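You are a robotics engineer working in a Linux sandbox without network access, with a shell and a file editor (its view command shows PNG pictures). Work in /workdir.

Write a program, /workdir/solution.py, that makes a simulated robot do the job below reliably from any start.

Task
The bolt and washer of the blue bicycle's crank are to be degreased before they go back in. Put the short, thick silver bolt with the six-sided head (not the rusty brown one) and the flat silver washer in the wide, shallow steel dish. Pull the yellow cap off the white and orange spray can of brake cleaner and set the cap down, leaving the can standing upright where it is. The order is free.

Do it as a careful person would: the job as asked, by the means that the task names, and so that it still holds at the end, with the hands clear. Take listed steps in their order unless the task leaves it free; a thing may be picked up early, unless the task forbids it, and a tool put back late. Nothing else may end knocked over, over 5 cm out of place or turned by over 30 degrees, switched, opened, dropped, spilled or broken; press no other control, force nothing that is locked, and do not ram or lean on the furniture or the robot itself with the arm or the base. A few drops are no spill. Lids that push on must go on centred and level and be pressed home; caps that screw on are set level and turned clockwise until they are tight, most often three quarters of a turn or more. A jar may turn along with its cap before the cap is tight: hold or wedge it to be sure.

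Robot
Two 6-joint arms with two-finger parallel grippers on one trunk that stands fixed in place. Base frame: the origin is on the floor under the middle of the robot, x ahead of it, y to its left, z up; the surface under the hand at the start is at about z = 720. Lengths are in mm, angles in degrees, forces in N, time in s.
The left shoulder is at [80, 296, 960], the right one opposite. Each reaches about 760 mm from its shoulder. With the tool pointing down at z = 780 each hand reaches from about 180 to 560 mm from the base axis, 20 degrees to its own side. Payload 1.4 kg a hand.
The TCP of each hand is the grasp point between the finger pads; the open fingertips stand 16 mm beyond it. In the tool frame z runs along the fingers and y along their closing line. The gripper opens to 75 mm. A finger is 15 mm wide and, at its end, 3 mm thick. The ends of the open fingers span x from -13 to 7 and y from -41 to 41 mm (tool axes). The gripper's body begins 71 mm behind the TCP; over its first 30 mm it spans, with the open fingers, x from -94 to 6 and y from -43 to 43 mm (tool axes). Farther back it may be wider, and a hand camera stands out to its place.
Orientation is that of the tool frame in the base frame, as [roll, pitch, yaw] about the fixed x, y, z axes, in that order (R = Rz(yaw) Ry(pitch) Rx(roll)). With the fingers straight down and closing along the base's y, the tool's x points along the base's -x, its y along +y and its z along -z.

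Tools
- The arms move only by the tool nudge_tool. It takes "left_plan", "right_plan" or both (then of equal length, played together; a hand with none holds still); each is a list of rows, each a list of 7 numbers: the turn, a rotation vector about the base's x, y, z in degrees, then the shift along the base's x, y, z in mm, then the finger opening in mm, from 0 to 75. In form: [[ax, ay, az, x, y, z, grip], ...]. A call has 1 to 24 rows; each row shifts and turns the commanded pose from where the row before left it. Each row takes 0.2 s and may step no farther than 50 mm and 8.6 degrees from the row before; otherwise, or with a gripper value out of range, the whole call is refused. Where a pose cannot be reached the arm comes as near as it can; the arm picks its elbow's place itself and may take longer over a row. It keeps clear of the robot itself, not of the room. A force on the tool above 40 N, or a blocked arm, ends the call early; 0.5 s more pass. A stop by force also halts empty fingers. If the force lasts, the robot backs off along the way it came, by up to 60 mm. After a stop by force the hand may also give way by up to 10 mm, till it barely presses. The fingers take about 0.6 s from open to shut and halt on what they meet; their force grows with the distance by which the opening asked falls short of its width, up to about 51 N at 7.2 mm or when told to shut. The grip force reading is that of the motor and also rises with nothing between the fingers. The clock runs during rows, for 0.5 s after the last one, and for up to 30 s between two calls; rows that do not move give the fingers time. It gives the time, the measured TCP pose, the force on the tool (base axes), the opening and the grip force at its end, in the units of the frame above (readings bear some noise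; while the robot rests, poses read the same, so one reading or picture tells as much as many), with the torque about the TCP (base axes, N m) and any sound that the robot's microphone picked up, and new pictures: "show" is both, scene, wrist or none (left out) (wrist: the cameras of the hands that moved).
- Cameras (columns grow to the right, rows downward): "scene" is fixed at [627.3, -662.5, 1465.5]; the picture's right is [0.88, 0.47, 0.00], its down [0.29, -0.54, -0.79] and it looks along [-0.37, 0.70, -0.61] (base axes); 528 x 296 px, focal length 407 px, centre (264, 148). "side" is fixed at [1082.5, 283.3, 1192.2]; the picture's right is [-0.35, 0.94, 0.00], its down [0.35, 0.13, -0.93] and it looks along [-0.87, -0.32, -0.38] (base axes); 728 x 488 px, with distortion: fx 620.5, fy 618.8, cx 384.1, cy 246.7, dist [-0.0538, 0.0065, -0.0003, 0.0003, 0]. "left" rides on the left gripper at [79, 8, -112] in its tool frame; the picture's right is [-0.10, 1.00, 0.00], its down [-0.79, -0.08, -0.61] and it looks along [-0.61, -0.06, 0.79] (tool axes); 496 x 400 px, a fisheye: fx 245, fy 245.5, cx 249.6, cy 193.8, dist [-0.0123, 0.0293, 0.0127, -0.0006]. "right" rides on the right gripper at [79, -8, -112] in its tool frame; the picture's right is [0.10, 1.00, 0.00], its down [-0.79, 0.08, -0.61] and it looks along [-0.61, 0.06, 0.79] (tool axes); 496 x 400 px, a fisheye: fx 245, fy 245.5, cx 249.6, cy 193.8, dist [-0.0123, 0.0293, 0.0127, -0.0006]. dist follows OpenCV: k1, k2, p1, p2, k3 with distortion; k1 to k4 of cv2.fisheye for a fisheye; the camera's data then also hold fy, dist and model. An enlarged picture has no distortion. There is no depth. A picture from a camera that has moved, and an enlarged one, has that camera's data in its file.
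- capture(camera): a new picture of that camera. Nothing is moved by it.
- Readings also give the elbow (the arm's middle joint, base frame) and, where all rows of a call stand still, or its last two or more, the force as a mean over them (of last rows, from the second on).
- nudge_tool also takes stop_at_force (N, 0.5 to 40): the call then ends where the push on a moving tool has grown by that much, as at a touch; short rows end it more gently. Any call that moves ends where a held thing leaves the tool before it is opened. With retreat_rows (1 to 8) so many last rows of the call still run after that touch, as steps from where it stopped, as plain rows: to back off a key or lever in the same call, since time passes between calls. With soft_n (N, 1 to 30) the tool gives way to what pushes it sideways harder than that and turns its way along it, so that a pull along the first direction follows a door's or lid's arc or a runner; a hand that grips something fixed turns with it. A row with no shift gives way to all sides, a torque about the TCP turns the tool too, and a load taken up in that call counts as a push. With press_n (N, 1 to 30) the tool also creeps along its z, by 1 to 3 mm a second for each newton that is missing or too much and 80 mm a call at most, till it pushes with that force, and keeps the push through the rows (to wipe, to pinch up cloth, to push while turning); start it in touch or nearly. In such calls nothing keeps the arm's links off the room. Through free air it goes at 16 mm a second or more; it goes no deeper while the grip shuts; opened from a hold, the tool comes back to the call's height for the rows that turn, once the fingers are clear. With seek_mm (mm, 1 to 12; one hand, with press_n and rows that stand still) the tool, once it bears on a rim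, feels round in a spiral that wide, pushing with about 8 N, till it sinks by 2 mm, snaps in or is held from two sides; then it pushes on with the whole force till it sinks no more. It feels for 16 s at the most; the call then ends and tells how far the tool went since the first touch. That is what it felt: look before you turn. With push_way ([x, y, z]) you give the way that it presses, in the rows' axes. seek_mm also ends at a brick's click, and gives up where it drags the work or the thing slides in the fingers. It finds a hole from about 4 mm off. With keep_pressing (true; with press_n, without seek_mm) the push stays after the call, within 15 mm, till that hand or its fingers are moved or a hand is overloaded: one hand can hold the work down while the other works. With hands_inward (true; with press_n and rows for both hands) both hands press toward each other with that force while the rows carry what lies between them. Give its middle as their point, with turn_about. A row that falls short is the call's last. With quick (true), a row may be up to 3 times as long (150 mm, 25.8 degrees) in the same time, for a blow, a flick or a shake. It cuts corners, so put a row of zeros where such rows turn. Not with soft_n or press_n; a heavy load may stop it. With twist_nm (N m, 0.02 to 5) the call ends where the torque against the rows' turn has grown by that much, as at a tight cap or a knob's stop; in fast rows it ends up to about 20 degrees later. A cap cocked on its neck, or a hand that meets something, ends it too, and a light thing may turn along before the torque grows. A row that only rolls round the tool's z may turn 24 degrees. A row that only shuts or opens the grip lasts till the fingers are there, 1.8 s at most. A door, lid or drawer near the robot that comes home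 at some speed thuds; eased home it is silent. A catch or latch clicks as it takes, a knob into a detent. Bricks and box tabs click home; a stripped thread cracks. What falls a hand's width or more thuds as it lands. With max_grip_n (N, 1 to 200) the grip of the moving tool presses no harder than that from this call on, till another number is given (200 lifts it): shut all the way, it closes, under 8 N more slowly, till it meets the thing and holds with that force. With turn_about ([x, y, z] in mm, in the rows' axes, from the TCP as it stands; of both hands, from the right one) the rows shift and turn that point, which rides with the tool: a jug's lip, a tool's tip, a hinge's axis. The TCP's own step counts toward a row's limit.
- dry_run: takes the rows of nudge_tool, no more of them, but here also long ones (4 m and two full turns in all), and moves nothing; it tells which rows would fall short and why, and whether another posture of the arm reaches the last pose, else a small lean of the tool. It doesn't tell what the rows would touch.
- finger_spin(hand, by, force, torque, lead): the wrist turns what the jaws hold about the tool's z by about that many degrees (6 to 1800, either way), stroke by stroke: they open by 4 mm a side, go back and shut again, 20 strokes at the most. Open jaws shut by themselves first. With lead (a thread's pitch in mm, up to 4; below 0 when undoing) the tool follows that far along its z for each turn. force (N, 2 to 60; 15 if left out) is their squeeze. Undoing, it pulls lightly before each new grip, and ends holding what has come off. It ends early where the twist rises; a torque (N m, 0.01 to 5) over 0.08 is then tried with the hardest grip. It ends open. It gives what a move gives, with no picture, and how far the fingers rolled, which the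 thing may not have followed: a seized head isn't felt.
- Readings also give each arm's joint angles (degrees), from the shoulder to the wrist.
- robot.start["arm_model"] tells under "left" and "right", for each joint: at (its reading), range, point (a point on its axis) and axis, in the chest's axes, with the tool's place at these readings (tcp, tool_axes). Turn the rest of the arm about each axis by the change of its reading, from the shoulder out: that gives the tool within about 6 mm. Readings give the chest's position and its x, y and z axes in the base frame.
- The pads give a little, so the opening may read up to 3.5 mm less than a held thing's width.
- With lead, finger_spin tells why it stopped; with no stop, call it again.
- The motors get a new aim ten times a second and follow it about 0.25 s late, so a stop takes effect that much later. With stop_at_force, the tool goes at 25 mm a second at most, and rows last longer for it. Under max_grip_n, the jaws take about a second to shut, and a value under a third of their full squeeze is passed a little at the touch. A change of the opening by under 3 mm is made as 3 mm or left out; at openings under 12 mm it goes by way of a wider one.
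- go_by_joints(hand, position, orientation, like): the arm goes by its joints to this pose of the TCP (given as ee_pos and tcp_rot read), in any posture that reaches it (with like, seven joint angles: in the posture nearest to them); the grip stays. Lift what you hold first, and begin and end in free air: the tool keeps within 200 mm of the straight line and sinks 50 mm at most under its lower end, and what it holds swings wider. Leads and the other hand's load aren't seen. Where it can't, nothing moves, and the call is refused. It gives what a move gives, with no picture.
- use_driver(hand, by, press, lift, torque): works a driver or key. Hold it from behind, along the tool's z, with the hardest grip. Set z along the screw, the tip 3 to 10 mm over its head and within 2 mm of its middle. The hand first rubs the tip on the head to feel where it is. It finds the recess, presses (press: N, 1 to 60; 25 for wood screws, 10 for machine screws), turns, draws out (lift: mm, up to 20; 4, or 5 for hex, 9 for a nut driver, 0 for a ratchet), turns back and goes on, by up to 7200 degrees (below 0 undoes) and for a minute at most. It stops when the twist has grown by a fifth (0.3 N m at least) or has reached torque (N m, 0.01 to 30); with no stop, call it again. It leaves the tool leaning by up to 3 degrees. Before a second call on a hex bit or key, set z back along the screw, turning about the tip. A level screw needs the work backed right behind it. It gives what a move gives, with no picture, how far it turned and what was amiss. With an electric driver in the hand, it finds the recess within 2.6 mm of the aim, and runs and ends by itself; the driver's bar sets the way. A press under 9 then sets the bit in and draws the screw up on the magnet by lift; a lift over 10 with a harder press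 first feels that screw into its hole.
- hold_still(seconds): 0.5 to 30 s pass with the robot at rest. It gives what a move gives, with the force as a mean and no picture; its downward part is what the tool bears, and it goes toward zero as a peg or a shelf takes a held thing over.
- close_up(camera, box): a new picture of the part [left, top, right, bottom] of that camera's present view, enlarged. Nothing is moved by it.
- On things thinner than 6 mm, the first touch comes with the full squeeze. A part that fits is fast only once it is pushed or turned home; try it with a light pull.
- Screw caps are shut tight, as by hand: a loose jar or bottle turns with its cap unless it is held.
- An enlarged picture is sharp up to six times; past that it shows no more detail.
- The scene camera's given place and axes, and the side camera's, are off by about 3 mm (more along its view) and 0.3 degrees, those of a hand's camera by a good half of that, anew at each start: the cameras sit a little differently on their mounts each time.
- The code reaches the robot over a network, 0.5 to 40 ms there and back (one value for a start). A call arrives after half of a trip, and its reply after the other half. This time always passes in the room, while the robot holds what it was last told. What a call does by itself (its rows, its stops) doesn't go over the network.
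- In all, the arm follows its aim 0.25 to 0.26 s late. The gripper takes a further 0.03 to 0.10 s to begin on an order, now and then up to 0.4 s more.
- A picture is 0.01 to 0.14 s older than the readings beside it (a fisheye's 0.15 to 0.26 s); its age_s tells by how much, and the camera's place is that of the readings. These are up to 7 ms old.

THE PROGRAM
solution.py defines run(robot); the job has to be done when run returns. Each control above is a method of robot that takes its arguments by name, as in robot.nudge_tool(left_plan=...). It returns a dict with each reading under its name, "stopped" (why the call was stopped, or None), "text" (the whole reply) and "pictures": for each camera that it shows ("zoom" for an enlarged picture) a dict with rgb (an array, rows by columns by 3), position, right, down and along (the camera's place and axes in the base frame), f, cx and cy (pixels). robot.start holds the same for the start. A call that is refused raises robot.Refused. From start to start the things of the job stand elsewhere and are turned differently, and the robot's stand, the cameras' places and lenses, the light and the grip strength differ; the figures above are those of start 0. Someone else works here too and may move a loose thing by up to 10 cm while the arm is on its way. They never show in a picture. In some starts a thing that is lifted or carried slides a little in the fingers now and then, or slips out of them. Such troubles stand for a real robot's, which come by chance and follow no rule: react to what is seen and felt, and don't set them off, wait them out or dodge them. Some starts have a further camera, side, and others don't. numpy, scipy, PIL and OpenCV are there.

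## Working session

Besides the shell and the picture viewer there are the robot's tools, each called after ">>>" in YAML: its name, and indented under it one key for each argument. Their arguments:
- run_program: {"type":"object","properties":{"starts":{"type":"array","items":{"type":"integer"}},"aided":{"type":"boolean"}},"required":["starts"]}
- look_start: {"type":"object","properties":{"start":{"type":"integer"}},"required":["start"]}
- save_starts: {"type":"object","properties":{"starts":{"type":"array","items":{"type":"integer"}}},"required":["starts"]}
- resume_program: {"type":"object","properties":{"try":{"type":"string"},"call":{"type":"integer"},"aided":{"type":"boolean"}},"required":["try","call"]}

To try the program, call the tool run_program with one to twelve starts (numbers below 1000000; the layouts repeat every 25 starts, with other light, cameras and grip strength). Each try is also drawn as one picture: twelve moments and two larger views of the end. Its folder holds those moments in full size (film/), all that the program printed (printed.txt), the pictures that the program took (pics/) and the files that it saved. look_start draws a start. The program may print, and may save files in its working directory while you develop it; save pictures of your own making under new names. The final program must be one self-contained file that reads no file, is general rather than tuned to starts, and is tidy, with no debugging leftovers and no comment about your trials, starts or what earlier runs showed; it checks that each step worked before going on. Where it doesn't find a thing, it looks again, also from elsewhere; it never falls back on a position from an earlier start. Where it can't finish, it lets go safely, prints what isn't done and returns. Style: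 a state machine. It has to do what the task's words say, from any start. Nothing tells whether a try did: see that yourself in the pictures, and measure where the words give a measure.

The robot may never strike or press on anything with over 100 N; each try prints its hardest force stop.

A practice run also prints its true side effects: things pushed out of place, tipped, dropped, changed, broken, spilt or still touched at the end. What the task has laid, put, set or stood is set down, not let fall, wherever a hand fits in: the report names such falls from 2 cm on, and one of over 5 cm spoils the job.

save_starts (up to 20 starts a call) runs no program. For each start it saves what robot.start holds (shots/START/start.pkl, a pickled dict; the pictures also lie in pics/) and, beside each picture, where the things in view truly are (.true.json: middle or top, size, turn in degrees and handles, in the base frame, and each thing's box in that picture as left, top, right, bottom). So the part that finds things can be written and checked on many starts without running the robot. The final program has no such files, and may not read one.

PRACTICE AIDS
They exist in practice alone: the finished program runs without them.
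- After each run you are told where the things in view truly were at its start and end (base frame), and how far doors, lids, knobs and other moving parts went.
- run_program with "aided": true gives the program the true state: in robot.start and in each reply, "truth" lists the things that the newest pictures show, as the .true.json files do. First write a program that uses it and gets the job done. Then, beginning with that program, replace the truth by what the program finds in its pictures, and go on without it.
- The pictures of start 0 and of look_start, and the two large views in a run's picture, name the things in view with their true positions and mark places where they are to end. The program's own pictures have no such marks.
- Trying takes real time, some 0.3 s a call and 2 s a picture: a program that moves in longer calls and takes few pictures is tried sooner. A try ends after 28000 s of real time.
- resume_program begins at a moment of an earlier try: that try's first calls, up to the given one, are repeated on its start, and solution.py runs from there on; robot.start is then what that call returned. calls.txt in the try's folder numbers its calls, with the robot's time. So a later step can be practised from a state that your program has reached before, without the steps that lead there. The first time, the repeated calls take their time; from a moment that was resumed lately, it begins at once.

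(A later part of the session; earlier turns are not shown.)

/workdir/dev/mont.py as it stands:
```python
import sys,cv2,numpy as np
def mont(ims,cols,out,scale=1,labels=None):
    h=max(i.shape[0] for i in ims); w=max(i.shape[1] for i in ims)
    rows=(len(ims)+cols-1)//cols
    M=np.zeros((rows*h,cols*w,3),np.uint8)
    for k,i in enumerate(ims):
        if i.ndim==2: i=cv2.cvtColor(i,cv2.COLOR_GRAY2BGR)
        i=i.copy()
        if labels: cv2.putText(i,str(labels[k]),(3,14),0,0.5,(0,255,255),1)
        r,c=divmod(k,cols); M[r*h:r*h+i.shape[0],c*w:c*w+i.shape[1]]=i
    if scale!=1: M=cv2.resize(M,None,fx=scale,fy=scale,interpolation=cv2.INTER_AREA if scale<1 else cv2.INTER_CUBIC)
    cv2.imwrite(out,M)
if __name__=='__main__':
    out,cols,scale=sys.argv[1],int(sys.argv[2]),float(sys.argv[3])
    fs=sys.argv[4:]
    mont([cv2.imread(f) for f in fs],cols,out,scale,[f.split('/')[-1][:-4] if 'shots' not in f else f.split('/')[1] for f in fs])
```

```bash
cd /workdir; ls runs/003_start0 runs/003_start0/*/; cat runs/003_start0/calls.txt; sed -E 's/right_ee_pos.*chest axes: \[\[1.0, 0.0, 0.0\], \[0.0, 1.0, 0.0\], \[0.0, 0.0, 1.0\]\]//' runs/003_start0/printed.txt | grep -v "^{'name" | cut -c1-900
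```

```text
runs/003_start0:
calls.txt
film
film.png
log.pkl
pics
printed.txt
solution.py

runs/003_start0/film/:
00_0s.png
01_0s.png
02_5s.png
03_5s.png
04_5s.png
05_5s.png
06_13s.png
07_13s.png
08_13s.png
09_13s.png
10_17s.png
11_17s.png

runs/003_start0/pics/:
000_left.json
000_left.png
000_right.json
000_right.png
000_scene.json
000_scene.png
000_side.json
000_side.png
001_zoom.json
001_zoom.png
002_zoom.json
002_zoom.png
003_zoom.json
003_zoom.png
004_zoom.json
004_zoom.png
005_zoom.json
005_zoom.png
006_zoom.json
006_zoom.png
015_left.json
015_left.png
019_left.json
019_left.png
020_left.json
020_left.png
020_scene.json
020_scene.png
022_left.json
022_left.png
023_left.json
023_left.png
024_left.json
024_left.png
1 0.0 s close_up
2 0.1 s close_up
3 0.1 s close_up
4 0.1 s close_up
5 0.2 s close_up
6 0.2 s close_up
7 0.9 s nudge_tool
8 1.7 s nudge_tool
9 2.4 s nudge_tool
10 3.1 s nudge_tool
11 3.9 s nudge_tool
12 4.6 s nudge_tool
13 5.4 s nudge_tool
14 6.7 s nudge_tool
15 6.7 s dry_run
16 6.8 s dry_run
17 6.8 s dry_run
18 8.1 s nudge_tool
19 13.1 s nudge_tool
20 14.6 s hold_still
21 16.0 s nudge_tool
22 17.1 s nudge_tool
23 17.1 s capture
['Refused', 'start']
dict_keys(['stopped', 'text', 'time', 'left_ee_pos', 'left_tcp_rot', 'left_ft_force', 'left_moment', 'left_gripper_width', 'left_grasp_force', 'left_joint angles', 'left_elbow', 'right_ee_pos', 'right_tcp_rot', 'right_ft_force', 'right_moment', 'right_gripper_width', 'right_grasp_force', 'right_joint angles', 'right_elbow', 'chest position', 'chest axes', 'truth', 'pictures', 'arm_model'])
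cu | 6.00 times; it has an f, cx and cy of its own
0.47171568870544434 {'position': array([ 627.3, -662.5, 1465.5]), 'right': array([0.8816, 0.472 , 0.    ]), 'down': array([ 0.2883, -0.5385, -0.7917]), 'along': array([-0.3737,  0.698 , -0.6109]), 'f': 2439.8, 'cx': 144.0, 'cy': -179.0, 'age_s': 0.096, 'rgb': (296, 528, 3)}
cu | 6.00 times; it has an f, cx and cy of its own
0.26575684547424316 {'position': array([ 627.3, -662.5, 1465.5]), 'right': array([0.8816, 0.472 , 0.    ]), 'down': array([ 0.2883, -0.5385, -0.7917]), 'along': array([-0.3737,  0.698 , -0.6109]), 'f': 2439.8, 'cx': 0.0, 'cy': -401.0, 'age_s': 0.083, 'rgb': (296, 528, 3)}
cu | 2.00 times; it has an f, cx and cy of its own
0.4096810817718506 {'position': array([ 627.3, -662.5, 1465.5]), 'right': array([0.8816, 0.472 , 0.    ]), 'down': array([ 0.2883, -0.5385, -0.7917]), 'along': array([-0.3737,  0.698 , -0.6109]), 'f': 813.3, 'cx': 174.0, 'cy': 12.0, 'age_s': 0.09, 'rgb': (296, 528, 3)}
cul | 3.76 times; it has an f, cx and cy of its own
{'position': array([ 232.2,  251.6, 1105. ]), 'right': array([0.0991, 0.9951, 0.0071]), 'down': array([ 0.7877, -0.0829,  0.6104]), 'along': array([ 0.608 , -0.0548, -0.7921]), 'f': 921.6, 'cx': 843.1, 'cy': 668.5, 'age_s': 0.226, 'rgb': (496, 496, 3)}
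cul | 0.47 times; it has an f, cx and cy of its own
{'position': array([ 232.2,  251.6, 1105. ]), 'right': array([0.0991, 0.9951, 0.0072]), 'down': array([ 0.7877, -0.0829,  0.6104]), 'along': array([ 0.608 , -0.0548, -0.7921]), 'f': 115.7, 'cx': 247.8, 'cy': 247.8, 'age_s': 0.223, 'rgb': (496, 496, 3)}
cul | 1.95 times; it has an f, cx and cy of its own
{'position': array([ 232.2,  251.6, 1105. ]), 'right': array([0.0991, 0.9951, 0.0072]), 'down': array([ 0.7877, -0.0829,  0.6104]), 'along': array([ 0.608 , -0.0548, -0.7921]), 'f': 477.5, 'cx': 382.6, 'cy': 367.4, 'age_s': 0.23, 'rgb': (496, 496, 3)}
zero | time: 0.9 ; left_ee_pos: [311.2, 244.1, 992.4] ; left_tcp_rot: [179.6, 0.0, 180.0] ; left_ft_force: [0.9, 0.5, 0.1] ; left_mean force: [0.09, 0.17, 0.36] ; left_moment: [-0.02, 0.01, -0.01] ; left_gripper_width: 74.9 ; left_grasp_force: 0.0 ; left_joint angles: [11.0, 6.3, 0.0, 95.1, 78.7, 90.4, 10.9] ; left_elbow: [108.1, 291.1, 1222.0] ; 
zero | time: 1.7 ; left_ee_pos: [311.2, 244.1, 992.4] ; left_tcp_rot: [179.6, 0.0, 180.0] ; left_ft_force: [0.3, 0.1, 0.0] ; left_mean force: [0.04, 0.05, 0.27] ; left_moment: [0.01, 0.04, -0.02] ; left_gripper_width: 74.9 ; left_grasp_force: 0.1 ; left_joint angles: [11.0, 6.3, 0.0, 95.1, 78.7, 90.4, 10.9] ; left_elbow: [108.1, 291.1, 1222.0] ; 
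zero | time: 2.4 ; left_ee_pos: [311.2, 244.1, 992.4] ; left_tcp_rot: [179.6, 0.0, 180.0] ; left_ft_force: [-0.4, 0.4, 0.4] ; left_mean force: [0.28, 0.35, -0.19] ; left_moment: [0.0, -0.03, 0.0] ; left_gripper_width: 74.9 ; left_grasp_force: 0.1 ; left_joint angles: [11.0, 6.3, 0.0, 95.1, 78.7, 90.4, 10.9] ; left_elbow: [108.1, 291.1, 1222.0] ; 
y-2 | time: 3.1 ; left_ee_pos: [310.9, 243.0, 992.5] ; left_tcp_rot: [179.6, 0.0, 179.9] ; left_ft_force: [-1.1, 1.7, -1.0] ; left_moment: [-0.04, 0.0, -0.03] ; left_gripper_width: 74.9 ; left_grasp_force: 0.0 ; left_joint angles: [11.2, 6.3, 0.0, 95.1, 78.7, 90.4, 11.1] ; left_elbow: [108.1, 291.1, 1222.0] ; 
y-2 | time: 3.9 ; left_ee_pos: [310.8, 241.9, 992.4] ; left_tcp_rot: [179.6, 0.0, 179.8] ; left_ft_force: [-1.0, 1.3, -0.7] ; left_moment: [0.01, -0.01, -0.04] ; left_gripper_width: 74.9 ; left_grasp_force: 0.1 ; left_joint angles: [11.4, 6.3, 0.0, 95.1, 78.7, 90.4, 11.2] ; left_elbow: [108.0, 289.8, 1222.3] ; 
y-2 | time: 4.6 ; left_ee_pos: [310.1, 239.7, 992.3] ; left_tcp_rot: [179.6, 0.0, 179.8] ; left_ft_force: [-1.6, 1.5, -1.1] ; left_moment: [0.03, 0.0, -0.04] ; left_gripper_width: 74.9 ; left_grasp_force: 0.2 ; left_joint angles: [11.8, 6.3, 0.0, 95.1, 78.7, 90.4, 11.6] ; left_elbow: [108.0, 289.8, 1222.3] ; 
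y-2 | time: 5.4 ; left_ee_pos: [309.9, 238.0, 992.5] ; left_tcp_rot: [179.6, 0.0, 179.8] ; left_ft_force: [-2.8, 1.5, -2.3] ; left_moment: [0.0, 0.0, -0.06] ; left_gripper_width: 74.9 ; left_grasp_force: 0.0 ; left_joint angles: [12.2, 6.3, 0.0, 95.1, 78.7, 90.4, 11.9] ; left_elbow: [108.0, 289.8, 1222.3] ; 
mv | time: 6.7 ; left_ee_pos: [310.5, 118.8, 914.4] ; left_tcp_rot: [-179.9, 0.4, 179.7] ; left_ft_force: [-2.8, 2.7, 0.1] ; left_moment: [-0.01, 0.04, -0.09] ; left_gripper_width: 74.9 ; left_grasp_force: 0.1 ; left_joint angles: [31.7, 17.3, 0.0, 99.5, 62.8, 90.1, 31.4] ; left_elbow: [144.0, 248.1, 1212.1] ; 
dry | left hand would fall short: row 1 (row 1: joint 4 at its end (1 is at the shoulder); short by 138.0 mm and 0.0 degrees; no clear posture reaches the last pose from here)
dict_keys(['stopped', 'text', 'left hand would fall short', 'truth', 'pictures'])
dry | left hand would fall short: row 1 (row 1: joint 4 at its end (1 is at the shoulder); short by 287.0 mm and 0.0 degrees; no clear posture reaches the last pose from here)
dry | every row is in reach
mv | time: 8.1 ; left_ee_pos: [314.4, 115.1, 837.9] ; left_tcp_rot: [-179.8, 0.5, 179.9] ; left_ft_force: [-0.8, 0.6, 2.4] ; left_moment: [0.01, 0.08, -0.04] ; left_gripper_width: 40.2 ; left_grasp_force: 0.1 ; left_joint angles: [31.8, 24.2, 0.0, 108.6, 46.6, 90.1, 31.7] ; left_elbow: [168.9, 231.9, 1201.0] ; 
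touch | time: 13.1 ; left_ee_pos: [326.1, 105.1, 739.4] ; left_tcp_rot: [-178.1, 3.2, 179.9] ; left_ft_force: [1.2, -0.3, -0.5] ; left_moment: [-0.11, -0.1, 0.0] ; left_gripper_width: 30.0 ; left_grasp_force: 0.0 ; left_joint angles: [32.2, 37.7, 0.0, 114.0, 24.6, 90.1, 32.0] ; left_elbow: [213.1, 203.0, 1169.0] ;  ; stopped in row 11 (left hand): the force on the tool changed by as much as was asked; the commanded pose now lies on the row's line, as far along as the tool got
hold | time: 14.6 ; left_ee_pos: [326.1, 105.1, 739.4] ; left_tcp_rot: [-178.1, 3.2, 179.9] ; left_ft_force: [0.1, -0.6, -0.1] ; left_mean force: [0.37, -0.1, -0.79] ; left_moment: [-0.05, -0.1, -0.01] ; left_gripper_width: 30.0 ; left_grasp_force: 0.1 ; left_joint angles: [32.2, 37.7, 0.0, 114.0, 24.6, 90.1, 32.0] ; left_elbow: [213.1, 203.0, 1169.0] ; 
shut | time: 16.0 ; left_ee_pos: [326.2, 105.5, 739.5] ; left_tcp_rot: [-178.1, 3.2, 179.9] ; left_ft_force: [1.4, -0.9, -0.2] ; left_mean force: [0.21, -0.45, -0.77] ; left_moment: [-0.05, -0.12, 0.02] ; left_gripper_width: 0.0 ; left_grasp_force: 39.4 ; left_joint angles: [32.1, 37.7, 0.0, 114.0, 24.6, 90.1, 32.0] ; left_elbow: [213.8, 203.1, 1168.9] ; 
up | time: 17.1 ; left_ee_pos: [318.4, 110.9, 765.4] ; left_tcp_rot: [-179.1, 1.6, 179.9] ; left_ft_force: [-0.3, 1.1, -2.5] ; left_moment: [-0.05, -0.02, 0.01] ; left_gripper_width: 0.0 ; left_grasp_force: 40.2 ; left_joint angles: [32.1, 33.5, 0.0, 113.6, 31.1, 90.1, 31.9] ; left_elbow: [199.8, 212.1, 1180.0] ; 
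cap | taken
```

View /workdir/runs/003_start0/film.png

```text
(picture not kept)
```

```bash
cd /workdir; P=runs/003_start0/pics; python3 dev/mont.py v/a.png 3 1 $P/001_zoom.png $P/002_zoom.png $P/003_zoom.png $P/004_zoom.png $P/005_zoom.png $P/006_zoom.png  $P/019_left.png $P/020_left.png $P/022_left.png
```

```text
(no output)
```

View /workdir/v/a.png

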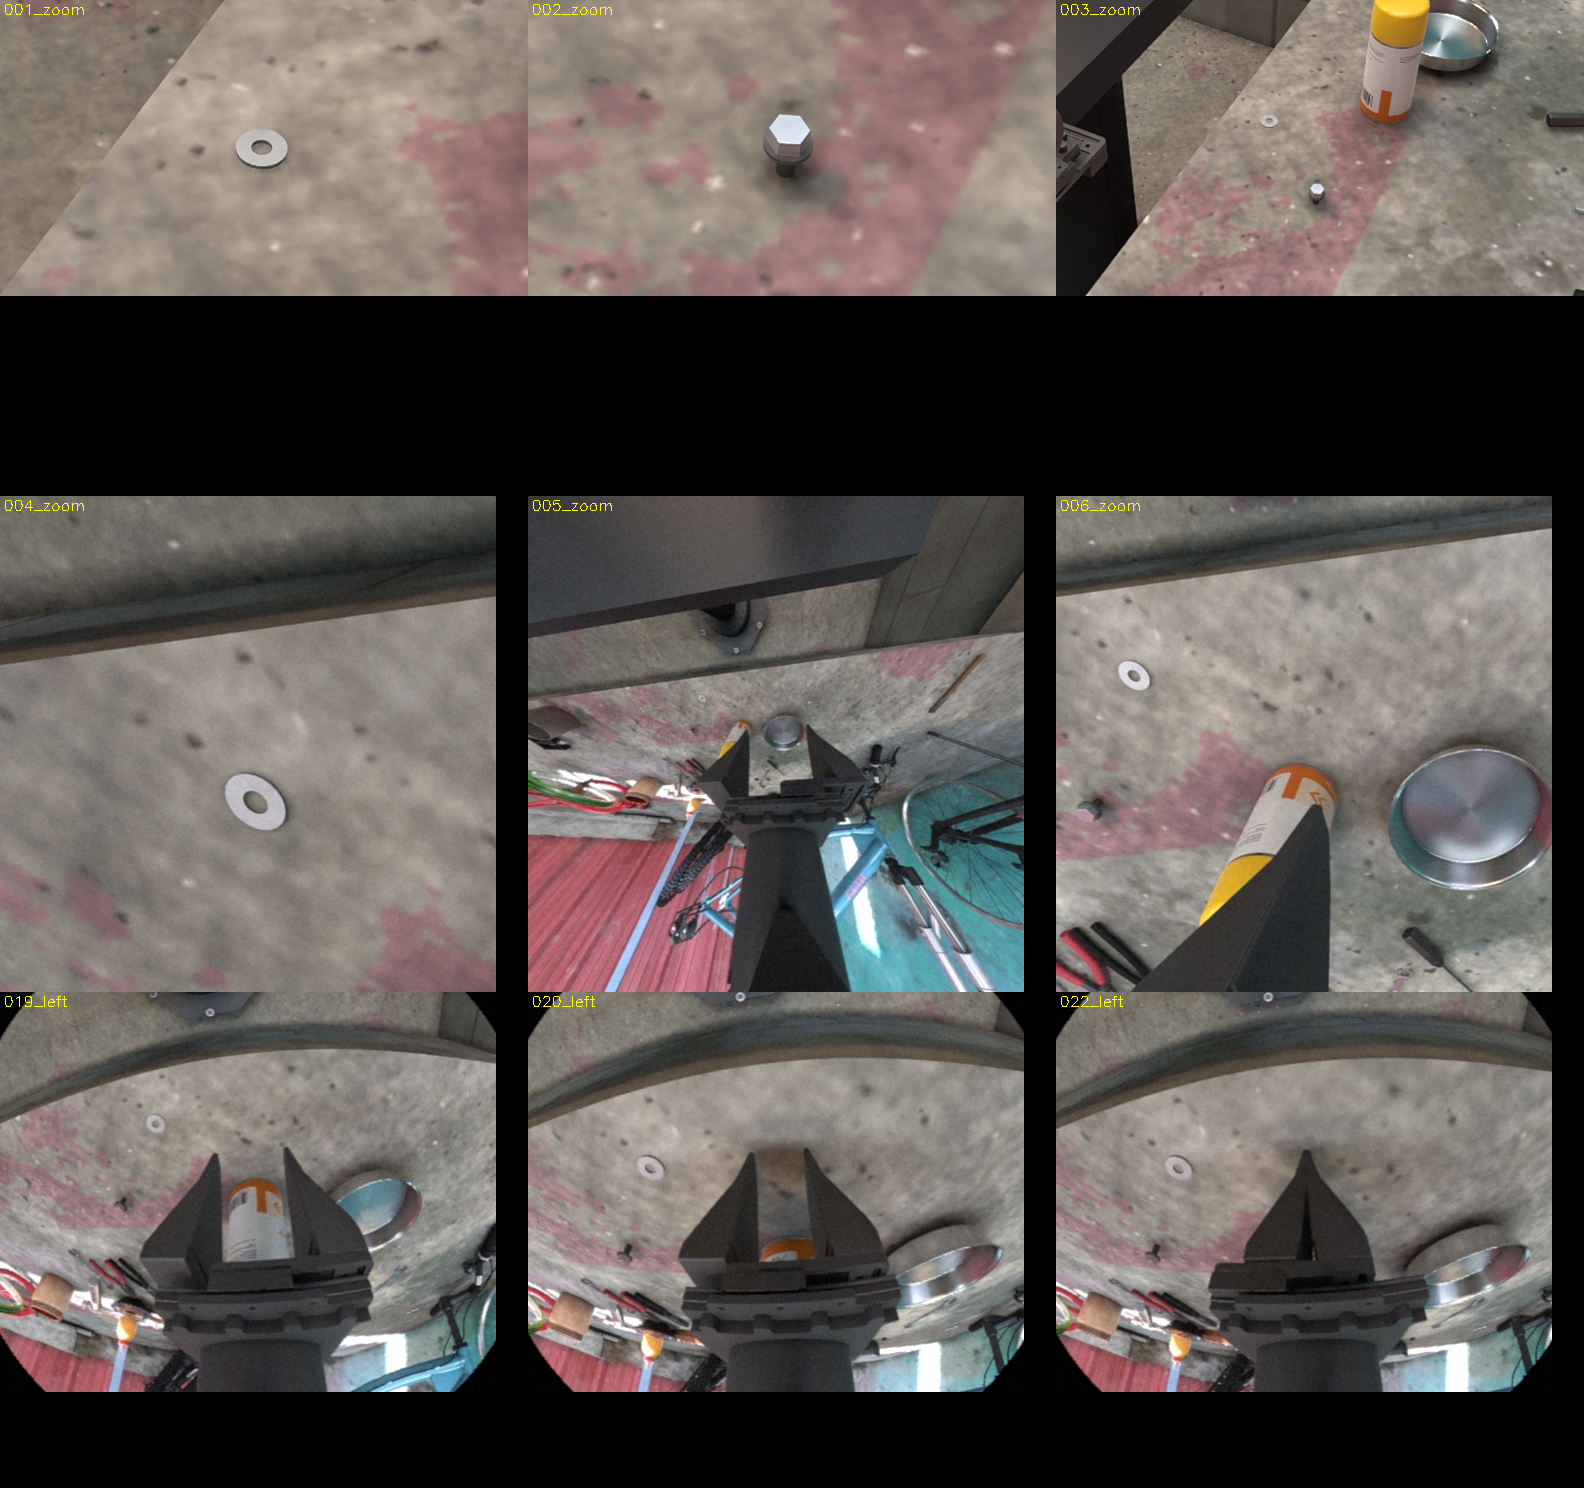

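```bash
cd /workdir; cat > dev/base.py <<'E'
import numpy as np, cv2, pickle, time
from scipy.spatial.transform import Rotation as Rot
TABLE=720.0
def pose(R,p):
    T=np.eye(4); T[:3,:3]=R; T[:3,3]=p; return T
def rotvec(v): return cv2.Rodrigues(np.radians(np.asarray(v,float)))[0]
def logrot(R): return np.degrees(Rot.from_matrix(R).as_rotvec())
def read_pose(r,h): return pose(Rot.from_euler('xyz',r[h+'_tcp_rot'],degrees=True).as_matrix(),r[h+'_ee_pos'])
def aim(heading,tilt,spin=0.):
    """tool rotation: fingers lean by tilt from straight down toward heading"""
    return rotvec([0,0,heading])@rotvec([0,-tilt,0])@np.diag([-1.,1,-1])@rotvec([0,0,spin])
class Cam:
    def __init__(s,pic,T=None):
        s.rgb=pic['rgb']; s.f=pic['f']; s.fy=pic.get('fy',pic['f']); s.c=np.array([pic['cx'],pic['cy']])
        s.model=pic.get('model'); s.dist=np.asarray(pic.get('dist',[0]*5),float)
        R=np.column_stack([pic['right'],pic['down'],pic['along']]); u,_,vt=np.linalg.svd(R)
        s.T=pose(u@vt,pic['position']) if T is None else T
    def project(s,P):
        d=(np.asarray(P,float)-s.T[:3,3])@s.T[:3,:3]
        k=s.dist
        if s.model=='fisheye':
            r=np.hypot(d[...,0],d[...,1])+1e-9; th=np.arctan2(r,d[...,2]); t2=th*th
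            g=th*(1+t2*(k[0]+t2*(k[1]+t2*(k[2]+t2*k[3]))))/r
            x,y=d[...,0]*g,d[...,1]*g
        else:
            z=np.maximum(d[...,2],1e-3); x,y=d[...,0]/z,d[...,1]/z
            if s.model=='radial':
                r2=np.minimum(x*x+y*y,2.); g=1+r2*(k[0]+r2*(k[1]+r2*k[4]))
                x,y=x*g+2*k[2]*x*y+k[3]*(r2+2*x*x),y*g+k[2]*(r2+2*y*y)+2*k[3]*x*y
        return np.stack([x*s.f+s.c[0],y*s.fy+s.c[1]],-1)
    def local_rays(s,uv):
        uv=np.asarray(uv,float); x=(uv[...,0]-s.c[0])/s.f; y=(uv[...,1]-s.c[1])/s.fy; k=s.dist
        rd=np.hypot(x,y)+1e-9
        if s.model=='fisheye':
            th=rd.copy()
            for _ in range(8):
                t2=th*th
                th=th-(th*(1+t2*(k[0]+t2*(k[1]+t2*(k[2]+t2*k[3]))))-rd)/(1+t2*(3*k[0]+t2*(5*k[1]+t2*(7*k[2]+t2*9*k[3]))))
            return np.stack([x/rd*np.sin(th),y/rd*np.sin(th),np.cos(th)],-1)
        if s.model=='radial':
            r=rd.copy()
            for _ in range(8): r=rd/(1+r*r*(k[0]+r*r*(k[1]+r*r*k[4])))
            x,y=x*r/rd,y*r/rd
        d=np.stack([x,y,np.ones_like(x)],-1); return d/np.linalg.norm(d,axis=-1,keepdims=True)
    def rays(s,uv): return s.local_rays(uv)@s.T[:3,:3].T
    def on_plane(s,uv,z=TABLE):
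        d=s.rays(uv); return s.T[:3,3]+d*((z-s.T[2,3])/d[...,2])[...,None]
class Kin:
    J=[0,1,3,4,5,6]
    def __init__(s,start,h):
        m=start['arm_model'][h]; C=np.array(start['chest position'])
        s.q0=np.array(m['at'])[s.J]; s.lim=np.array(m['range'])[s.J]
        s.pt=np.array(m['point'])[s.J]+C; a=np.array(m['axis'])[s.J]; s.ax=a/np.linalg.norm(a,axis=1,keepdims=True)
        u,_,vt=np.linalg.svd(np.array(m['tool_axes']).T); s.T0=pose(u@vt,np.array(m['tcp'])+C)
    def chain(s,q):
        T=np.eye(4); pts=[];axs=[]
        for i in range(6):
            pts.append(T[:3,:3]@s.pt[i]+T[:3,3]); axs.append(T[:3,:3]@s.ax[i])
            R=rotvec(s.ax[i]*(q[i]-s.q0[i])); T=T@pose(R,s.pt[i]-R@s.pt[i])
        return T@s.T0,np.array(pts),np.array(axs)
    def fk(s,q): return s.chain(q)[0]
    def ik(s,G,q):
        q=np.array(q,float)
        for _ in range(40):
            T,P,A=s.chain(q)
            e=np.r_[G[:3,3]-T[:3,3],np.radians(logrot(G[:3,:3]@T[:3,:3].T))*150]
            if np.linalg.norm(e)<.02: return q
            J=np.vstack([np.cross(A,T[:3,3]-P).T,A.T*150])
            dq=np.degrees(np.linalg.solve(J.T@J+np.eye(6)*4,J.T@e)); dq*=min(1,20/np.abs(dq).max())
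            q=np.clip(q+dq,s.lim[:,0],s.lim[:,1])
        return None
def joints(r,h): return np.array(r[h+'_joint angles'])[Kin.J]
def rows_between(A,B,grip,step=40,turn=7,nmin=1):
    v=logrot(B[:3,:3]@A[:3,:3].T); d=B[:3,3]-A[:3,3]
    n=max(nmin,int(np.ceil(max(np.linalg.norm(d)/step,np.linalg.norm(v)/turn))))
    return [[*map(float,v/n),*map(float,d/n),grip]]*n
def tiles(robot,cam,name,zoom,region=(200,780,-430,470)):
    h,w=cam.rgb.shape[:2]
    xs,ys=np.meshgrid(np.arange(region[0],region[1],15),np.arange(region[2],region[3],15))
    uv=cam.project(np.stack([xs.ravel(),ys.ravel(),np.full(xs.size,TABLE)],-1))
    uv=uv[(uv[:,0]>0)&(uv[:,0]<w)&(uv[:,1]>0)&(uv[:,1]<h)]
    bw,bh=w/zoom,h/zoom; out=[]
    for v0 in np.arange(uv[:,1].min(),uv[:,1].max(),bh*.9):
        band=uv[(uv[:,1]>=v0)&(uv[:,1]<v0+bh)]
        for u0 in np.arange(band[:,0].min(),band[:,0].max(),bw*.9):
            a,b=min(u0,w-bw),min(v0,h-bh)
            out.append(robot.close_up(camera=name,box=[int(a),int(b),int(a+bw),int(b+bh)])['pictures']['zoom'])
    return out
E
cat > dev/e1.py <<'E'
def run(robot):
    S=robot.start; D={'start':S,'log':[]}
    D['tiles']=tiles(robot,Cam(S['pictures']['scene']),'scene',3)
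    for h,sg in (('left',1),('right',-1)):
        K=Kin(S,h)
        P=[((330,sg*260,960),aim(0,0)),((400,sg*260,960),aim(-sg*10,20)),((430,sg*200,960),aim(-sg*20,35)),((380,sg*130,960),aim(-sg*30,-10)),((330,sg*420,900),aim(0,0)),((330,sg*420,900),aim(sg*50,0)),((330,sg*420,900),aim(-sg*50,0)),((330,sg*400,850),aim(0,0)),((400,sg*400,850),aim(0,35)),((330,sg*400,990),aim(0,0))]
        cmd=None
        for p,R in P:
            G=pose(R,p)
            if cmd is None:
                r=robot.go_by_joints(hand=h,position=list(map(float,p)),orientation=Rot.from_matrix(R).as_euler('xyz',degrees=True).tolist())
            else:
                r=robot.nudge_tool(**{h+'_plan':rows_between(cmd,G,75)})
            cmd=G
            r2=robot.hold_still(seconds=0.5)
            pic=robot.capture(camera=h)['pictures'][h]
            D['log'].append((h,G,r,r2,pic))
            q=K.ik(G,joints(r,h))
            print(h,p,r['stopped'],r[h+'_ee_pos'],r2[h+'_ee_pos'],np.round(logrot(read_pose(r2,h)[:3,:3]@R.T),1),None if q is None else np.round(joints(r2,h)-q,2),np.round(K.fk(joints(r2,h))[:3,3]-r2[h+'_ee_pos'],1))
    pickle.dump(D,open('log.pkl','wb'))
E
cat dev/base.py dev/e1.py > solution.py
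```

```text
(no output)
```

>>> run_program:
  starts: [0,10]
  aided: true

```text
start 0: the program ran to its end; ended at 58 s after 68 calls; force stops 0; side effects: none; picture: runs/004_start0/film.png
truly, at the start (base frame, mm): crank bolt middle [431.0, -80.0, 732.0], turned -37.0 degrees; parts dish middle [476.0, 260.0, 741.0], turned -91.0 degrees; 22 mm washer middle [327.0, 11.0, 721.0], turned -163.0 degrees; brake cleaner can middle [448.0, 107.0, 801.0], turned -168.0 degrees; lid middle [448.0, 107.0, 873.0], turned -168.0 degrees; open tin middle [330.0, -490.0, 757.0], turned -90.0 degrees; pedal middle [413.0, -641.0, 730.0], turned -10.0 degrees; pedal platform middle [410.0, -654.0, 730.0], turned to 0.0 degrees (shut 0.0, open 360.0)
truly, at the end (base frame, mm): crank bolt middle [431.0, -80.0, 732.0], turned -37.0 degrees; parts dish middle [476.0, 260.0, 741.0], turned -91.0 degrees; 22 mm washer middle [327.0, 11.0, 721.0], turned -163.0 degrees; brake cleaner can middle [448.0, 107.0, 801.0], turned -168.0 degrees; open tin middle [330.0, -490.0, 757.0], turned -90.0 degrees; lid middle [448.0, 107.0, 873.0], turned -168.0 degrees; pedal middle [413.0, -641.0, 730.0], turned -10.0 degrees; pedal platform middle [410.0, -654.0, 730.0], turned to 0.0 degrees (shut 0.0, open 360.0); 13 mm spanner middle [641.0, -290.0, 723.0], turned -177.0 degrees
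truly, parts that move: pedal platform turns from 0 (shut) to 360 (open) degrees: 0 at the start, 0 to 0 on the way, 0 at the end; twist shifter turns from 0 (shut) to 100 (open) degrees: 0 at the start, 0 to 0 on the way, 0 at the end; pliers handle turns from 0 (shut) to 28 (open) degrees: 0 at the start, 0 to 0 on the way, 0 at the end; pliers handle turns from 0 (shut) to 28 (open) degrees: 0 at the start, 0 to 0 on the way, 0 at the end; pliers handle turns from 0 (shut) to 28 (open) degrees: 0 at the start, 0 to 0 on the way, 0 at the end; green wheel turns from 0 (shut) to 360 (open) degrees: 0 at the start, 0 to 0 on the way, 0 at the end
e [429.0, 204.0, 956.9] [428.9, 203.8, 956.9] [-0.1  0.6  0.6] [-0.54  0.06  0.43  0.07 -0.1   0.13] [-0.3 -0.2 -0. ]
left (380, 130, 960) None [381.2, 137.7, 959.8] [381.3, 137.6, 959.8] [-1.8 -3.5  0.6] None [-0.4 -0.   0.2]
left (330, 420, 900) None [333.6, 428.0, 900.1] [333.6, 428.0, 900.1] [ 0.7 -3.7  0.9] [-1.49 -2.03  2.09 -3.76 -0.7  -0.59] [-0.   0.  -0.2]
left (330, 420, 900) None [335.0, 424.3, 898.0] [334.9, 424.4, 898.0] [ 2.4 -2.3  0.2] [ 0.26 -1.51  1.93 -3.52  1.1   0.36] [-0.4 -0.3 -0. ]
left (330, 420, 900) None [334.8, 426.8, 898.0] [334.8, 426.7, 897.9] [-2.2 -2.5  1.5] [-2.48  0.09 -0.13 -1.57 -2.9  -0.98] [-0.1 -0.3 -0.1]
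left (330, 400, 850) None [335.5, 403.1, 851.9] [335.4, 403.2, 851.9] [ 0.  -3.8  0.5] [-0.94 -2.26  1.89 -3.34 -1.2  -0.44] [0.2 0.3 0.3]
left (400, 400, 850) None [402.5, 407.0, 846.0] [402.5, 407.1, 846.1] [-0.1 -2.6  0.3] [-1.6   0.35  2.01 -4.66 -1.51 -0.43] [-0.3  0.  -0.1]
left (330, 400, 990) None [332.9, 406.8, 990.4] [333.0, 406.8, 990.5] [-0.1 -3.6  1.2] [-1.74 -2.02  1.86 -3.24 -1.3  -0.54] [-0.  -0.1 -0.3]
right (330, -260, 960) None [331.4, -260.8, 963.7] [330.6, -260.5, 963.3] [ 0.1 -0.5  0.3] [-0.06 -0.33 -0.4   0.24 -0.   -0.37] [ 0.2  0.  -0.2]
right (400, -260, 960) None [402.1, -260.8, 958.3] [402.1, -260.8, 958.2] [-0.3  0.7 -0.4] [-0.05  1.13 -0.91  0.46  0.27  0.23] [ 0.2  0.1 -0.3]
right (430, -200, 960) None [432.7, -202.1, 957.0] [432.3, -201.8, 956.6] [-0.1  0.5 -0.6] [-0.33  0.87 -0.25 -0.14  0.1   0.22] [-0.1 -0.1 -0.3]
right (380, -130, 960) None [381.5, -136.5, 959.6] [381.5, -136.5, 959.6] [ 1.5 -3.7 -0.7] None [ 0.3 -0.2  0.1]
right (330, -420, 900) None [333.1, -426.1, 901.6] [332.8, -426.5, 901.6] [-0.6 -3.8 -1.2] [-1.39 -2.41  2.29 -3.56 -0.8  -0.19] [-0.3  0.1 -0.5]
right (330, -420, 900) None [334.4, -423.9, 899.0] [334.0, -424.7, 898.8] [-2.7 -2.4 -0.3] [ 0.26 -1.9   2.15 -3.73  1.3   0.56] [0.5 0.2 0.1]
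right (330, -420, 900) None [335.0, -427.6, 896.9] [334.8, -426.9, 896.9] [ 2.5 -2.3 -1. ] [-2.66  0.42 -0.23 -1.47 -3.2  -1.56] [-0.1  0.3 -0.4]
right (330, -400, 850) None [336.1, -404.0, 852.3] [336.0, -404.0, 852.3] [ 0.3 -4.1 -0.3] [-1.24 -2.24  1.79 -3.44 -1.6  -0.84] [ 0.4 -0.5  0.1]
right (400, -400, 850) None [401.8, -405.9, 847.4] [401.7, -405.9, 847.4] [ 0.1 -2.8 -0.4] [-1.49 -0.15  2.43 -4.86 -1.51 -0.23] [-0.2 -0.1 -0.3]
right (330, -400, 990) None [331.6, -405.6, 986.4] [331.8, -405.6, 986.3] [ 0.3 -3.7 -1. ] [-1.74 -2.4   3.15 -4.24 -1.5  -0.74] [ 0.3 -0.3  0.2]

start 10: the program ran to its end; ended at 58 s after 66 calls; force stops 0; side effects: none; picture: runs/004_start10/film.png
truly, at the start (base frame, mm): crank bolt middle [560.0, -112.0, 732.0], turned 152.0 degrees; parts dish middle [512.0, 266.0, 741.0], turned -111.0 degrees; 22 mm washer middle [435.0, 70.0, 721.0], turned -154.0 degrees; brake cleaner can middle [479.0, -102.0, 801.0], turned 86.0 degrees; open tin middle [330.0, -490.0, 757.0], turned -90.0 degrees; lid middle [479.0, -102.0, 873.0], turned 86.0 degrees; pedal middle [413.0, -641.0, 730.0], turned -10.0 degrees; pedal platform middle [410.0, -654.0, 730.0], turned to 0.0 degrees (shut 0.0, open 360.0)
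truly, at the end (base frame, mm): crank bolt middle [560.0, -112.0, 732.0], turned 152.0 degrees; parts dish middle [512.0, 266.0, 741.0], turned -111.0 degrees; 22 mm washer middle [435.0, 70.0, 721.0], turned -154.0 degrees; brake cleaner can middle [479.0, -102.0, 801.0], turned 86.0 degrees; open tin middle [330.0, -490.0, 757.0], turned -90.0 degrees; pedal middle [413.0, -641.0, 730.0], turned -10.0 degrees; lid middle [479.0, -102.0, 873.0], turned 86.0 degrees; pedal platform middle [410.0, -654.0, 730.0], turned to 0.0 degrees (shut 0.0, open 360.0); 13 mm spanner middle [641.0, -290.0, 723.0], turned -177.0 degrees
truly, parts that move: pedal platform turns from 0 (shut) to 360 (open) degrees: 0 at the start, 0 to 0 on the way, 0 at the end; twist shifter turns from 0 (shut) to 100 (open) degrees: 0 at the start, 0 to 0 on the way, 0 at the end; pliers handle turns from 0 (shut) to 28 (open) degrees: 0 at the start, 0 to 0 on the way, 0 at the end; pliers handle turns from 0 (shut) to 28 (open) degrees: 0 at the start, 0 to 0 on the way, 0 at the end; pliers handle turns from 0 (shut) to 28 (open) degrees: 0 at the start, 0 to 0 on the way, 0 at the end; green wheel turns from 0 (shut) to 360 (open) degrees: 0 at the start, 0 to 0 on the way, 0 at the end
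0) None [431.5, 200.7, 957.2] [431.2, 200.0, 957.0] [0.1 0.5 0.2] [-0.03  0.76 -0.3   0.    0.11  0.23] [ 0.2 -0.  -0. ]
left (380, 130, 960) None [382.6, 137.2, 959.4] [382.3, 136.9, 959.3] [-1.7 -3.5  0.6] None [0.1 0.1 0.2]
left (330, 420, 900) None [331.7, 425.3, 898.5] [331.5, 425.2, 898.2] [ 0.  -3.2  0.9] [-1.48 -1.93  2.46 -3.53 -1.19 -0.48] [-0.2  0.2 -0.2]
left (330, 420, 900) None [336.3, 424.4, 898.6] [336.1, 424.7, 898.6] [ 2.9 -2.6  0.2] [ 0.46 -1.71  1.9  -3.8   1.51  0.66] [-0.2  0.   0.2]
left (330, 420, 900) None [334.4, 427.8, 897.1] [334.4, 427.7, 897.1] [-2.2 -2.3  1.5] [-2.65  0.19 -0.04 -1.65 -2.89 -1.25] [-0.2 -0.5 -0.1]
left (330, 400, 850) None [334.0, 404.3, 852.1] [334.2, 404.3, 852.0] [-0.1 -4.1  0.3] [-1.23 -2.56  2.36 -3.71 -1.39 -0.83] [ 0.3  0.1 -0.2]
left (400, 400, 850) None [402.6, 403.0, 845.4] [402.4, 403.4, 845.5] [-0.2 -3.   0.5] [-1.08  0.02  2.8  -5.62 -1.39  0.27] [-0.1  0.1  0. ]
left (330, 400, 990) None [328.2, 405.7, 989.6] [328.3, 405.7, 989.7] [-0.1 -4.   1. ] [-1.83 -3.5   3.71 -4.01 -1.39 -0.73] [-0.  -0.3 -0.1]
right (330, -260, 960) None [332.7, -259.5, 963.6] [332.6, -259.2, 963.5] [ 0.3 -1.1  0. ] [ 0.04 -0.63 -0.32 -0.25 -0.2  -0.06] [-0.3  0.2  0.3]
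right (400, -260, 960) None [400.8, -258.8, 958.8] [400.8, -258.8, 958.9] [-0.2  0.4 -0.1] [ 0.24  0.62 -0.44  0.28  0.27  0.34] [-0.1 -0.2 -0.4]
right (430, -200, 960) None [430.7, -202.2, 959.4] [430.7, -202.1, 959.3] [-0.2  0.4 -0.7] [-0.24  0.46 -0.48  0.58  0.3   0.23] [-0.2 -0.1 -0.3]
right (380, -130, 960) None [382.7, -137.4, 962.1] [382.8, -137.4, 962.1] [ 2.1 -4.  -0.9] None [-0.2 -0.2 -0.2]
right (330, -420, 900) None [334.1, -425.0, 898.5] [333.6, -425.7, 898.8] [-0.7 -4.1 -1.1] [-1.29 -2.33  2.78 -4.45 -0.8  -0.09] [ 0.  -0.5 -0.3]
right (330, -420, 900) None [335.1, -424.1, 899.2] [335.1, -424.1, 899.3] [-2.9 -2.4 -0.5] [ 0.46 -1.91  2.02 -3.62  1.5   0.86] [-0.1  0.   0.1]
right (330, -420, 900) None [334.4, -426.8, 897.0] [334.5, -426.7, 897.0] [ 2.7 -2.3 -1.2] [-2.77  0.29 -0.13 -1.56 -3.3  -1.57] [ 0.1 -0.1 -0.3]
right (330, -400, 850) None [335.2, -406.2, 852.6] [335.0, -406.2, 852.6] [-0.1 -4.6 -0.2] [-1.44 -2.86  2.48 -4.02 -1.4  -1.24] [0.2 0.1 0.1]
right (400, -400, 850) None [402.1, -406.0, 846.4] [402.0, -406.1, 846.3] [ 0.1 -3.  -0.8] [-1.39 -0.07  2.71 -5.53 -1.2   0.17] [-0. -0.  0.]
right (330, -400, 990) None [333.2, -406.5, 988.5] [333.4, -407.1, 989.3] [-0.1 -4.3 -1. ] [-1.74 -2.61  2.74 -4.23 -1.3  -0.64] [-0.1  0.2 -0.2]
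```

```bash
cd /workdir; cat > dev/reg.py <<'E'
from scipy.optimize import least_squares
X0,Y0,NX,NY=150.,-600.,750,1200
def plane_grid(res,x0=X0,y0=Y0,nx=NX,ny=NY,z=TABLE):
    xs=x0+res*np.arange(int(nx/res)); ys=y0+res*np.arange(int(ny/res))
    G=np.empty((len(xs),len(ys),3),np.float32); G[...,0]=xs[:,None]; G[...,1]=ys[None]; G[...,2]=z; return G
def warp(cam,G,img=None,mask=None):
    uv=cam.project(G).astype(np.float32); img=cam.rgb if img is None else img
    h,w=img.shape[:2]
    ok=(uv[...,0]>1)&(uv[...,0]<w-2)&(uv[...,1]>1)&(uv[...,1]<h-2)&((G-cam.T[:3,3])@cam.T[:3,2]>0)
    if mask is not None: ok&=cv2.remap(mask,uv[...,0],uv[...,1],cv2.INTER_NEAREST)>0
    return cv2.remap(img,uv[...,0],uv[...,1],cv2.INTER_LINEAR),ok
def texture(rgb,ok,res,s1=1.5,s2=9.):
    g=np.log(cv2.cvtColor(rgb,cv2.COLOR_RGB2GRAY).astype(np.float32)+12); m=ok.astype(np.float32)
    b=lambda a,s: cv2.GaussianBlur(a,(0,0),s/res)
    d=b(g*m,s1)/(b(m,s1)+1e-4)-b(g*m,s2)/(b(m,s2)+1e-4)
    return (np.tanh(d/.12)*m).astype(np.float32)
class Map:
    def __init__(s,pics):
        G=plane_grid(1); s.rgb=np.zeros(G.shape,np.uint8); s.ok=np.zeros(G.shape[:2],bool); s.tex=np.zeros(G.shape[:2],np.float32)
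        for p in pics:
            im,ok=warp(Cam(p),G); new=ok&~s.ok
            t=texture(im,ok,1); s.rgb[new]=im[new]; s.tex[new]=t[new]; s.ok|=ok
    def match(s,cam,mask,res,half,search,stride):
        G=plane_grid(res); im,ok=warp(cam,G,mask=mask)
        d=G-cam.T[:3,3]; dist=np.linalg.norm(d,axis=-1)
        ok&=(dist**2/np.abs(d[...,2])/cam.f<5)
        t=texture(im,ok,res); ref=s.tex[::res,::res]; rok=s.ok[::res,::res]
        h,sr,st=int(half/res),int(search/res),int(stride/res); P=[];Q=[];W=[]
        cover=cv2.blur(ok.astype(np.float32),(2*h+1,2*h+1))
        for i in range(h+sr,t.shape[0]-h-sr,st):
            for j in range(h+sr,t.shape[1]-h-sr,st):
                if cover[i,j]<.8 or not rok[i,j]: continue
                c=cv2.matchTemplate(ref[i-h-sr:i+h+sr+1,j-h-sr:j+h+sr+1],t[i-h:i+h+1,j-h:j+h+1],cv2.TM_CCOEFF_NORMED)
                _,v,_,(b,a)=cv2.minMaxLoc(c)
                if v<.4 or not(0<a<2*sr and 0<b<2*sr): continue
                da=.5*(c[a-1,b]-c[a+1,b])/(c[a-1,b]-2*v+c[a+1,b]-1e-9); db=.5*(c[a,b-1]-c[a,b+1])/(c[a,b-1]-2*v+c[a,b+1]-1e-9)
                Q.append(G[i,j]); P.append(G[i,j]+np.array([a-sr+da,b-sr+db,0])*res); W.append(v)
        P=np.array(P,float).reshape(-1,3); Q=np.array(Q,float).reshape(-1,3)
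        return P,(Q-cam.T[:3,3])@cam.T[:3,:3],np.array(W),Q
    def locate(s,cam,mask,verbose=False):
        T=cam.T.copy()
        for res,half,search,stride,tol in ((2,30,60,24,5),(2,24,14,20,2.5),(1,18,5,18,1.)):
            cam.T=T; P,D,W,Q=s.match(cam,mask,res,half,search,stride)
            if len(P)<8: return None
            H,inl=cv2.findHomography(Q[:,:2],P[:,:2],cv2.RANSAC,tol,maxIters=3000)
            if H is None: return None
            inl=inl.ravel()>0
            def err(x,P=P[inl],D=D[inl]):
                d=D@(rotvec(x[:3])@T[:3,:3]).T; c=T[:3,3]+x[3:]
                return ((c+d*((TABLE-c[2])/d[:,2])[:,None]-P)[:,:2]).ravel()
            f=least_squares(err,np.zeros(6),loss='soft_l1',f_scale=tol/3); x=f.x
            T=pose(rotvec(x[:3])@T[:3,:3],T[:3,3]+x[3:])
            if verbose: print('   ',len(P),inl.sum(),np.round(x,2),np.round(np.std(f.fun),2),np.round(np.median(W[inl]),2))
        cam.T=T; s.last=(P,inl,np.std(f.fun))
        return T
def hand_mask(pic):
    h,w=pic['rgb'].shape[:2]; m=np.zeros((h,w),np.uint8)
    cv2.circle(m,(int(pic['cx']),int(pic['cy'])),255,1,-1)
    for poly in ([(186,150),(75,265),(150,400),(200,400),(200,310),(195,170)],[(308,150),(425,265),(350,400),(300,400),(305,170)],[(150,300),(245,295),(245,265),(350,260),(350,400),(150,400)]):
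        cv2.fillPoly(m,[np.array(poly)],0)
    return m
E
cat > dev/t1.py <<'E'
import sys
exec(open('dev/base.py').read()); exec(open('dev/reg.py').read())
np.set_printoptions(suppress=True,linewidth=200)
for run in sys.argv[1:]:
    D=pickle.load(open(run+'/log.pkl','rb'))
    t=time.time(); M=Map(D['tiles']); print(len(D['tiles']),time.time()-t)
    cv2.imwrite('v/map.png',np.vstack([M.rgb[...,::-1],cv2.cvtColor((M.tex*127+128).astype(np.uint8),cv2.COLOR_GRAY2BGR)]))
    for h,G,r,r2,pic in D['log']:
        c=Cam(pic); T0=c.T.copy(); t=time.time()
        T=M.locate(c,hand_mask(pic))
        if T is None: print(h,'fail'); continue
        Tt=read_pose(r2,h); Tv=T@np.linalg.inv(T0)@Tt
        print(h,G[:3,3],joints(r2,h).round(),'rot',logrot(Tt[:3,:3].T@Tv[:3,:3]).round(1),'tcp',(Tv[:3,3]-Tt[:3,3]).round(1),M.last[1].sum(),len(M.last[1]),round(M.last[2],2),round(time.time()-t,1))
E
python3 dev/t1.py runs/004_start10 runs/004_start0
```

```text
6 0.4421219825744629
left [330. 260. 960.] [ 7. 10. 98. 72. 90.  8.] rot [-2.   0.5  0.2] tcp [-3.5  2.2 -0.3] 388 525 0.22 0.6
left [400. 260. 960.] [  7.   7. 102.  52.  89.  -3.] rot [-1.7  1.   0.3] tcp [-4.7  0.9 -1.9] 273 409 0.28 0.6
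left [430. 200. 960.] [ 14.   4. 110.  32.  87.  -4.] rot [-1.7  1.2  0. ] tcp [-3.9  3.2 -3.5] 163 270 0.31 0.5
left [380. 130. 960.] [27. 37. 61. 88. 90. -2.] rot [-2.   0.8  0. ] tcp [ 0.3  3.  -0.4] 364 484 0.28 0.6
left [330. 420. 900.] [-22.  14. 107.  56.  89. -21.] rot [-1.1  1.4  0.2] tcp [-4.8 -1.7 -0.1] 336 413 0.23 0.4
left [330. 420. 900.] [-27.  15. 106.  56.  92.  23.] rot [-1.7  0.3  0.4] tcp [-5.8 -2.5 -0.5] 193 241 0.24 0.4
left [330. 420. 900.] [-19.  11. 111.  56.  87. -67.] rot [ 0.2  1.6 -0. ] tcp [-4.6 -0.8 -0.3] 213 269 0.28 0.4
left [330. 400. 850.] [-19.  17. 115.  44.  89. -18.] rot [-1.1  1.2  0.3] tcp [-4.8 -1.5  0.1] 293 345 0.21 0.4
left [400. 400. 850.] [-21.   7. 135.   1.  78. -16.] rot [-1.   1.4 -0.1] tcp [-5.5 -2.4 -3.2] 157 206 0.26 0.3
left [330. 400. 990.] [-20.   9.  92.  75.  89. -18.] rot [-1.1  1.2 -0. ] tcp [-5.4  0.2 -0. ] 356 465 0.23 0.5
right [ 330. -260.  960.] [ 7.  9. 98. 72. 90.  7.] rot [ 1.5 -0.2  1.5] tcp [-4.2  1.9  2.1] 367 490 0.26 0.5
right [ 400. -260.  960.] [  7.   7. 102.  52.  89.  -3.] rot [1.2 0.3 1.4] tcp [-7.   2.6  0.8] 326 441 0.27 0.4
right [ 430. -200.  960.] [ 14.   3. 110.  32.  87.  -4.] rot [1.3 0.5 1.8] tcp [-7.2 -0.  -0.4] 211 327 0.28 0.5
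right [ 380. -130.  960.] [27. 37. 62. 88. 90. -2.] rot [ 1.6 -0.   1.5] tcp [-4.1  1.2  2.3] 407 501 0.25 0.5
right [ 330. -420.  900.] [-22.  14. 107.  55.  89. -21.] rot [1.2 0.7 1.4] tcp [-4.4  3.9  1.7] 274 317 0.23 0.3
right [ 330. -420.  900.] [-27.  14. 106.  56.  92.  24.] rot [ 1.4 -0.5  1.3] tcp [-2.1  5.   1.2] 227 264 0.23 0.3
right [ 330. -420.  900.] [-19.  11. 111.  56.  87. -68.] rot [0.1 1.4 1.6] tcp [-5.9  0.7  2.7] 181 209 0.23 0.3
right [ 330. -400.  850.] [-19.  16. 115.  44.  89. -19.] rot [1.1 0.6 1.3] tcp [-3.8  4.1  1.5] 238 276 0.24 0.3
right [ 400. -400.  850.] [-21.   7. 135.   1.  78. -16.] rot [0.9 0.8 1.7] tcp [-5.1  3.7 -2.2] 208 230 0.22 0.3
right [ 330. -400.  990.] [-19.  10.  91.  75.  89. -18.] rot [1.1 0.6 1.6] tcp [-5.9  3.3  1.7] 338 406 0.25 0.4
8 0.4442462921142578
left [330. 260. 960.] [ 8. 10. 98. 72. 90.  8.] rot [-0.8 -2.4  0.9] tcp [-3.4 -1.7  1.8] 537 655 0.44 0.5
left [400. 260. 960.] [  6.   7. 102.  52.  89.  -3.] rot [-1.  -2.1  1. ] tcp [-5.1 -2.6  4.1] 491 602 0.39 0.5
left [430. 200. 960.] [ 14.   3. 111.  32.  87.  -5.] rot [-1.3 -1.9  0.9] tcp [-5.7 -1.2  4.9] 405 488 0.34 0.4
left [380. 130. 960.] [27. 37. 62. 88. 90. -2.] rot [-1.4 -2.3  0.7] tcp [-1.8 -4.1 -0.5] 505 628 0.51 0.5
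left [330. 420. 900.] [-22.  14. 106.  56.  89. -22.] rot [-1.1 -1.8  1. ] tcp [-4.   0.5  2.1] 328 414 0.39 0.3
left [330. 420. 900.] [-27.  15. 106.  56.  91.  23.] rot [ 0.5 -1.9  1.1] tcp [-4.6  1.4  2.4] 244 300 0.27 0.3
left [330. 420. 900.] [-19.  11. 111.  56.  87. -67.] rot [-1.9 -0.6  1. ] tcp [-4.7  1.6  2.6] 281 329 0.39 0.4
left [330. 400. 850.] [-19.  17. 114.  45.  89. -18.] rot [-1.  -2.   1.1] tcp [-3.9 -0.2  2.5] 273 334 0.33 0.3
left [400. 400. 850.] [-21.   8. 135.   2.  77. -17.] rot [-0.8 -1.7  1.1] tcp [-6.9 -1.   5.8] 192 219 0.3 0.3
left [330. 400. 990.] [-19.  11.  90.  76.  89. -18.] rot [-1.  -2.   0.8] tcp [-4.7  1.8  1.7] 458 574 0.39 0.4
right [ 330. -260.  960.] [ 7. 10. 98. 72. 90.  7.] rot [-1.9 -4.3  0.2] tcp [-1.7  4.7 -2.5] 318 376 0.28 0.3
right [ 400. -260.  960.] [  6.   8. 101.  52.  89.  -3.] rot [-1.1 -4.3 -0.1] tcp [-2.1  4.9  3.6] 298 334 0.24 0.3
right [ 430. -200.  960.] [ 14.   4. 110.  32.  87.  -4.] rot [-0.7 -4.2 -0.1] tcp [-3.5  4.3  8. ] 256 291 0.24 0.3
right [ 380. -130.  960.] [27. 37. 62. 88. 91. -2.] rot [-1.1 -4.3  0.4] tcp [-3.8  9.  -5.8] 410 478 0.24 0.4
right [ 330. -420.  900.] [-22.  14. 106.  56.  89. -21.] rot [-0.1 -4.8  0.2] tcp [-2.1 -3.  -2.2] 198 208 0.26 0.2
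right fail
right [ 330. -420.  900.] [-19.  12. 111.  57.  87. -68.] rot [ 3.1 -3.5  0.2] tcp [-3.8 -0.5 -3.1] 61 69 0.35 0.2
right [ 330. -400.  850.] [-19.  17. 114.  45.  88. -18.] rot [-0.4 -4.8 -0.1] tcp [-0.7 -1.1 -1.9] 168 180 0.23 0.2
right [ 400. -400.  850.] [-21.   7. 135.   2.  77. -16.] rot [-0.2 -4.6 -0.6] tcp [-3.5 -0.6  8.5] 51 53 0.23 0.1
right [ 330. -400.  990.] [-19.  10.  91.  75.  88. -18.] rot [-0.4 -4.8  0.2] tcp [-1.9 -2.8 -1.8] 289 320 0.26 0.3
```

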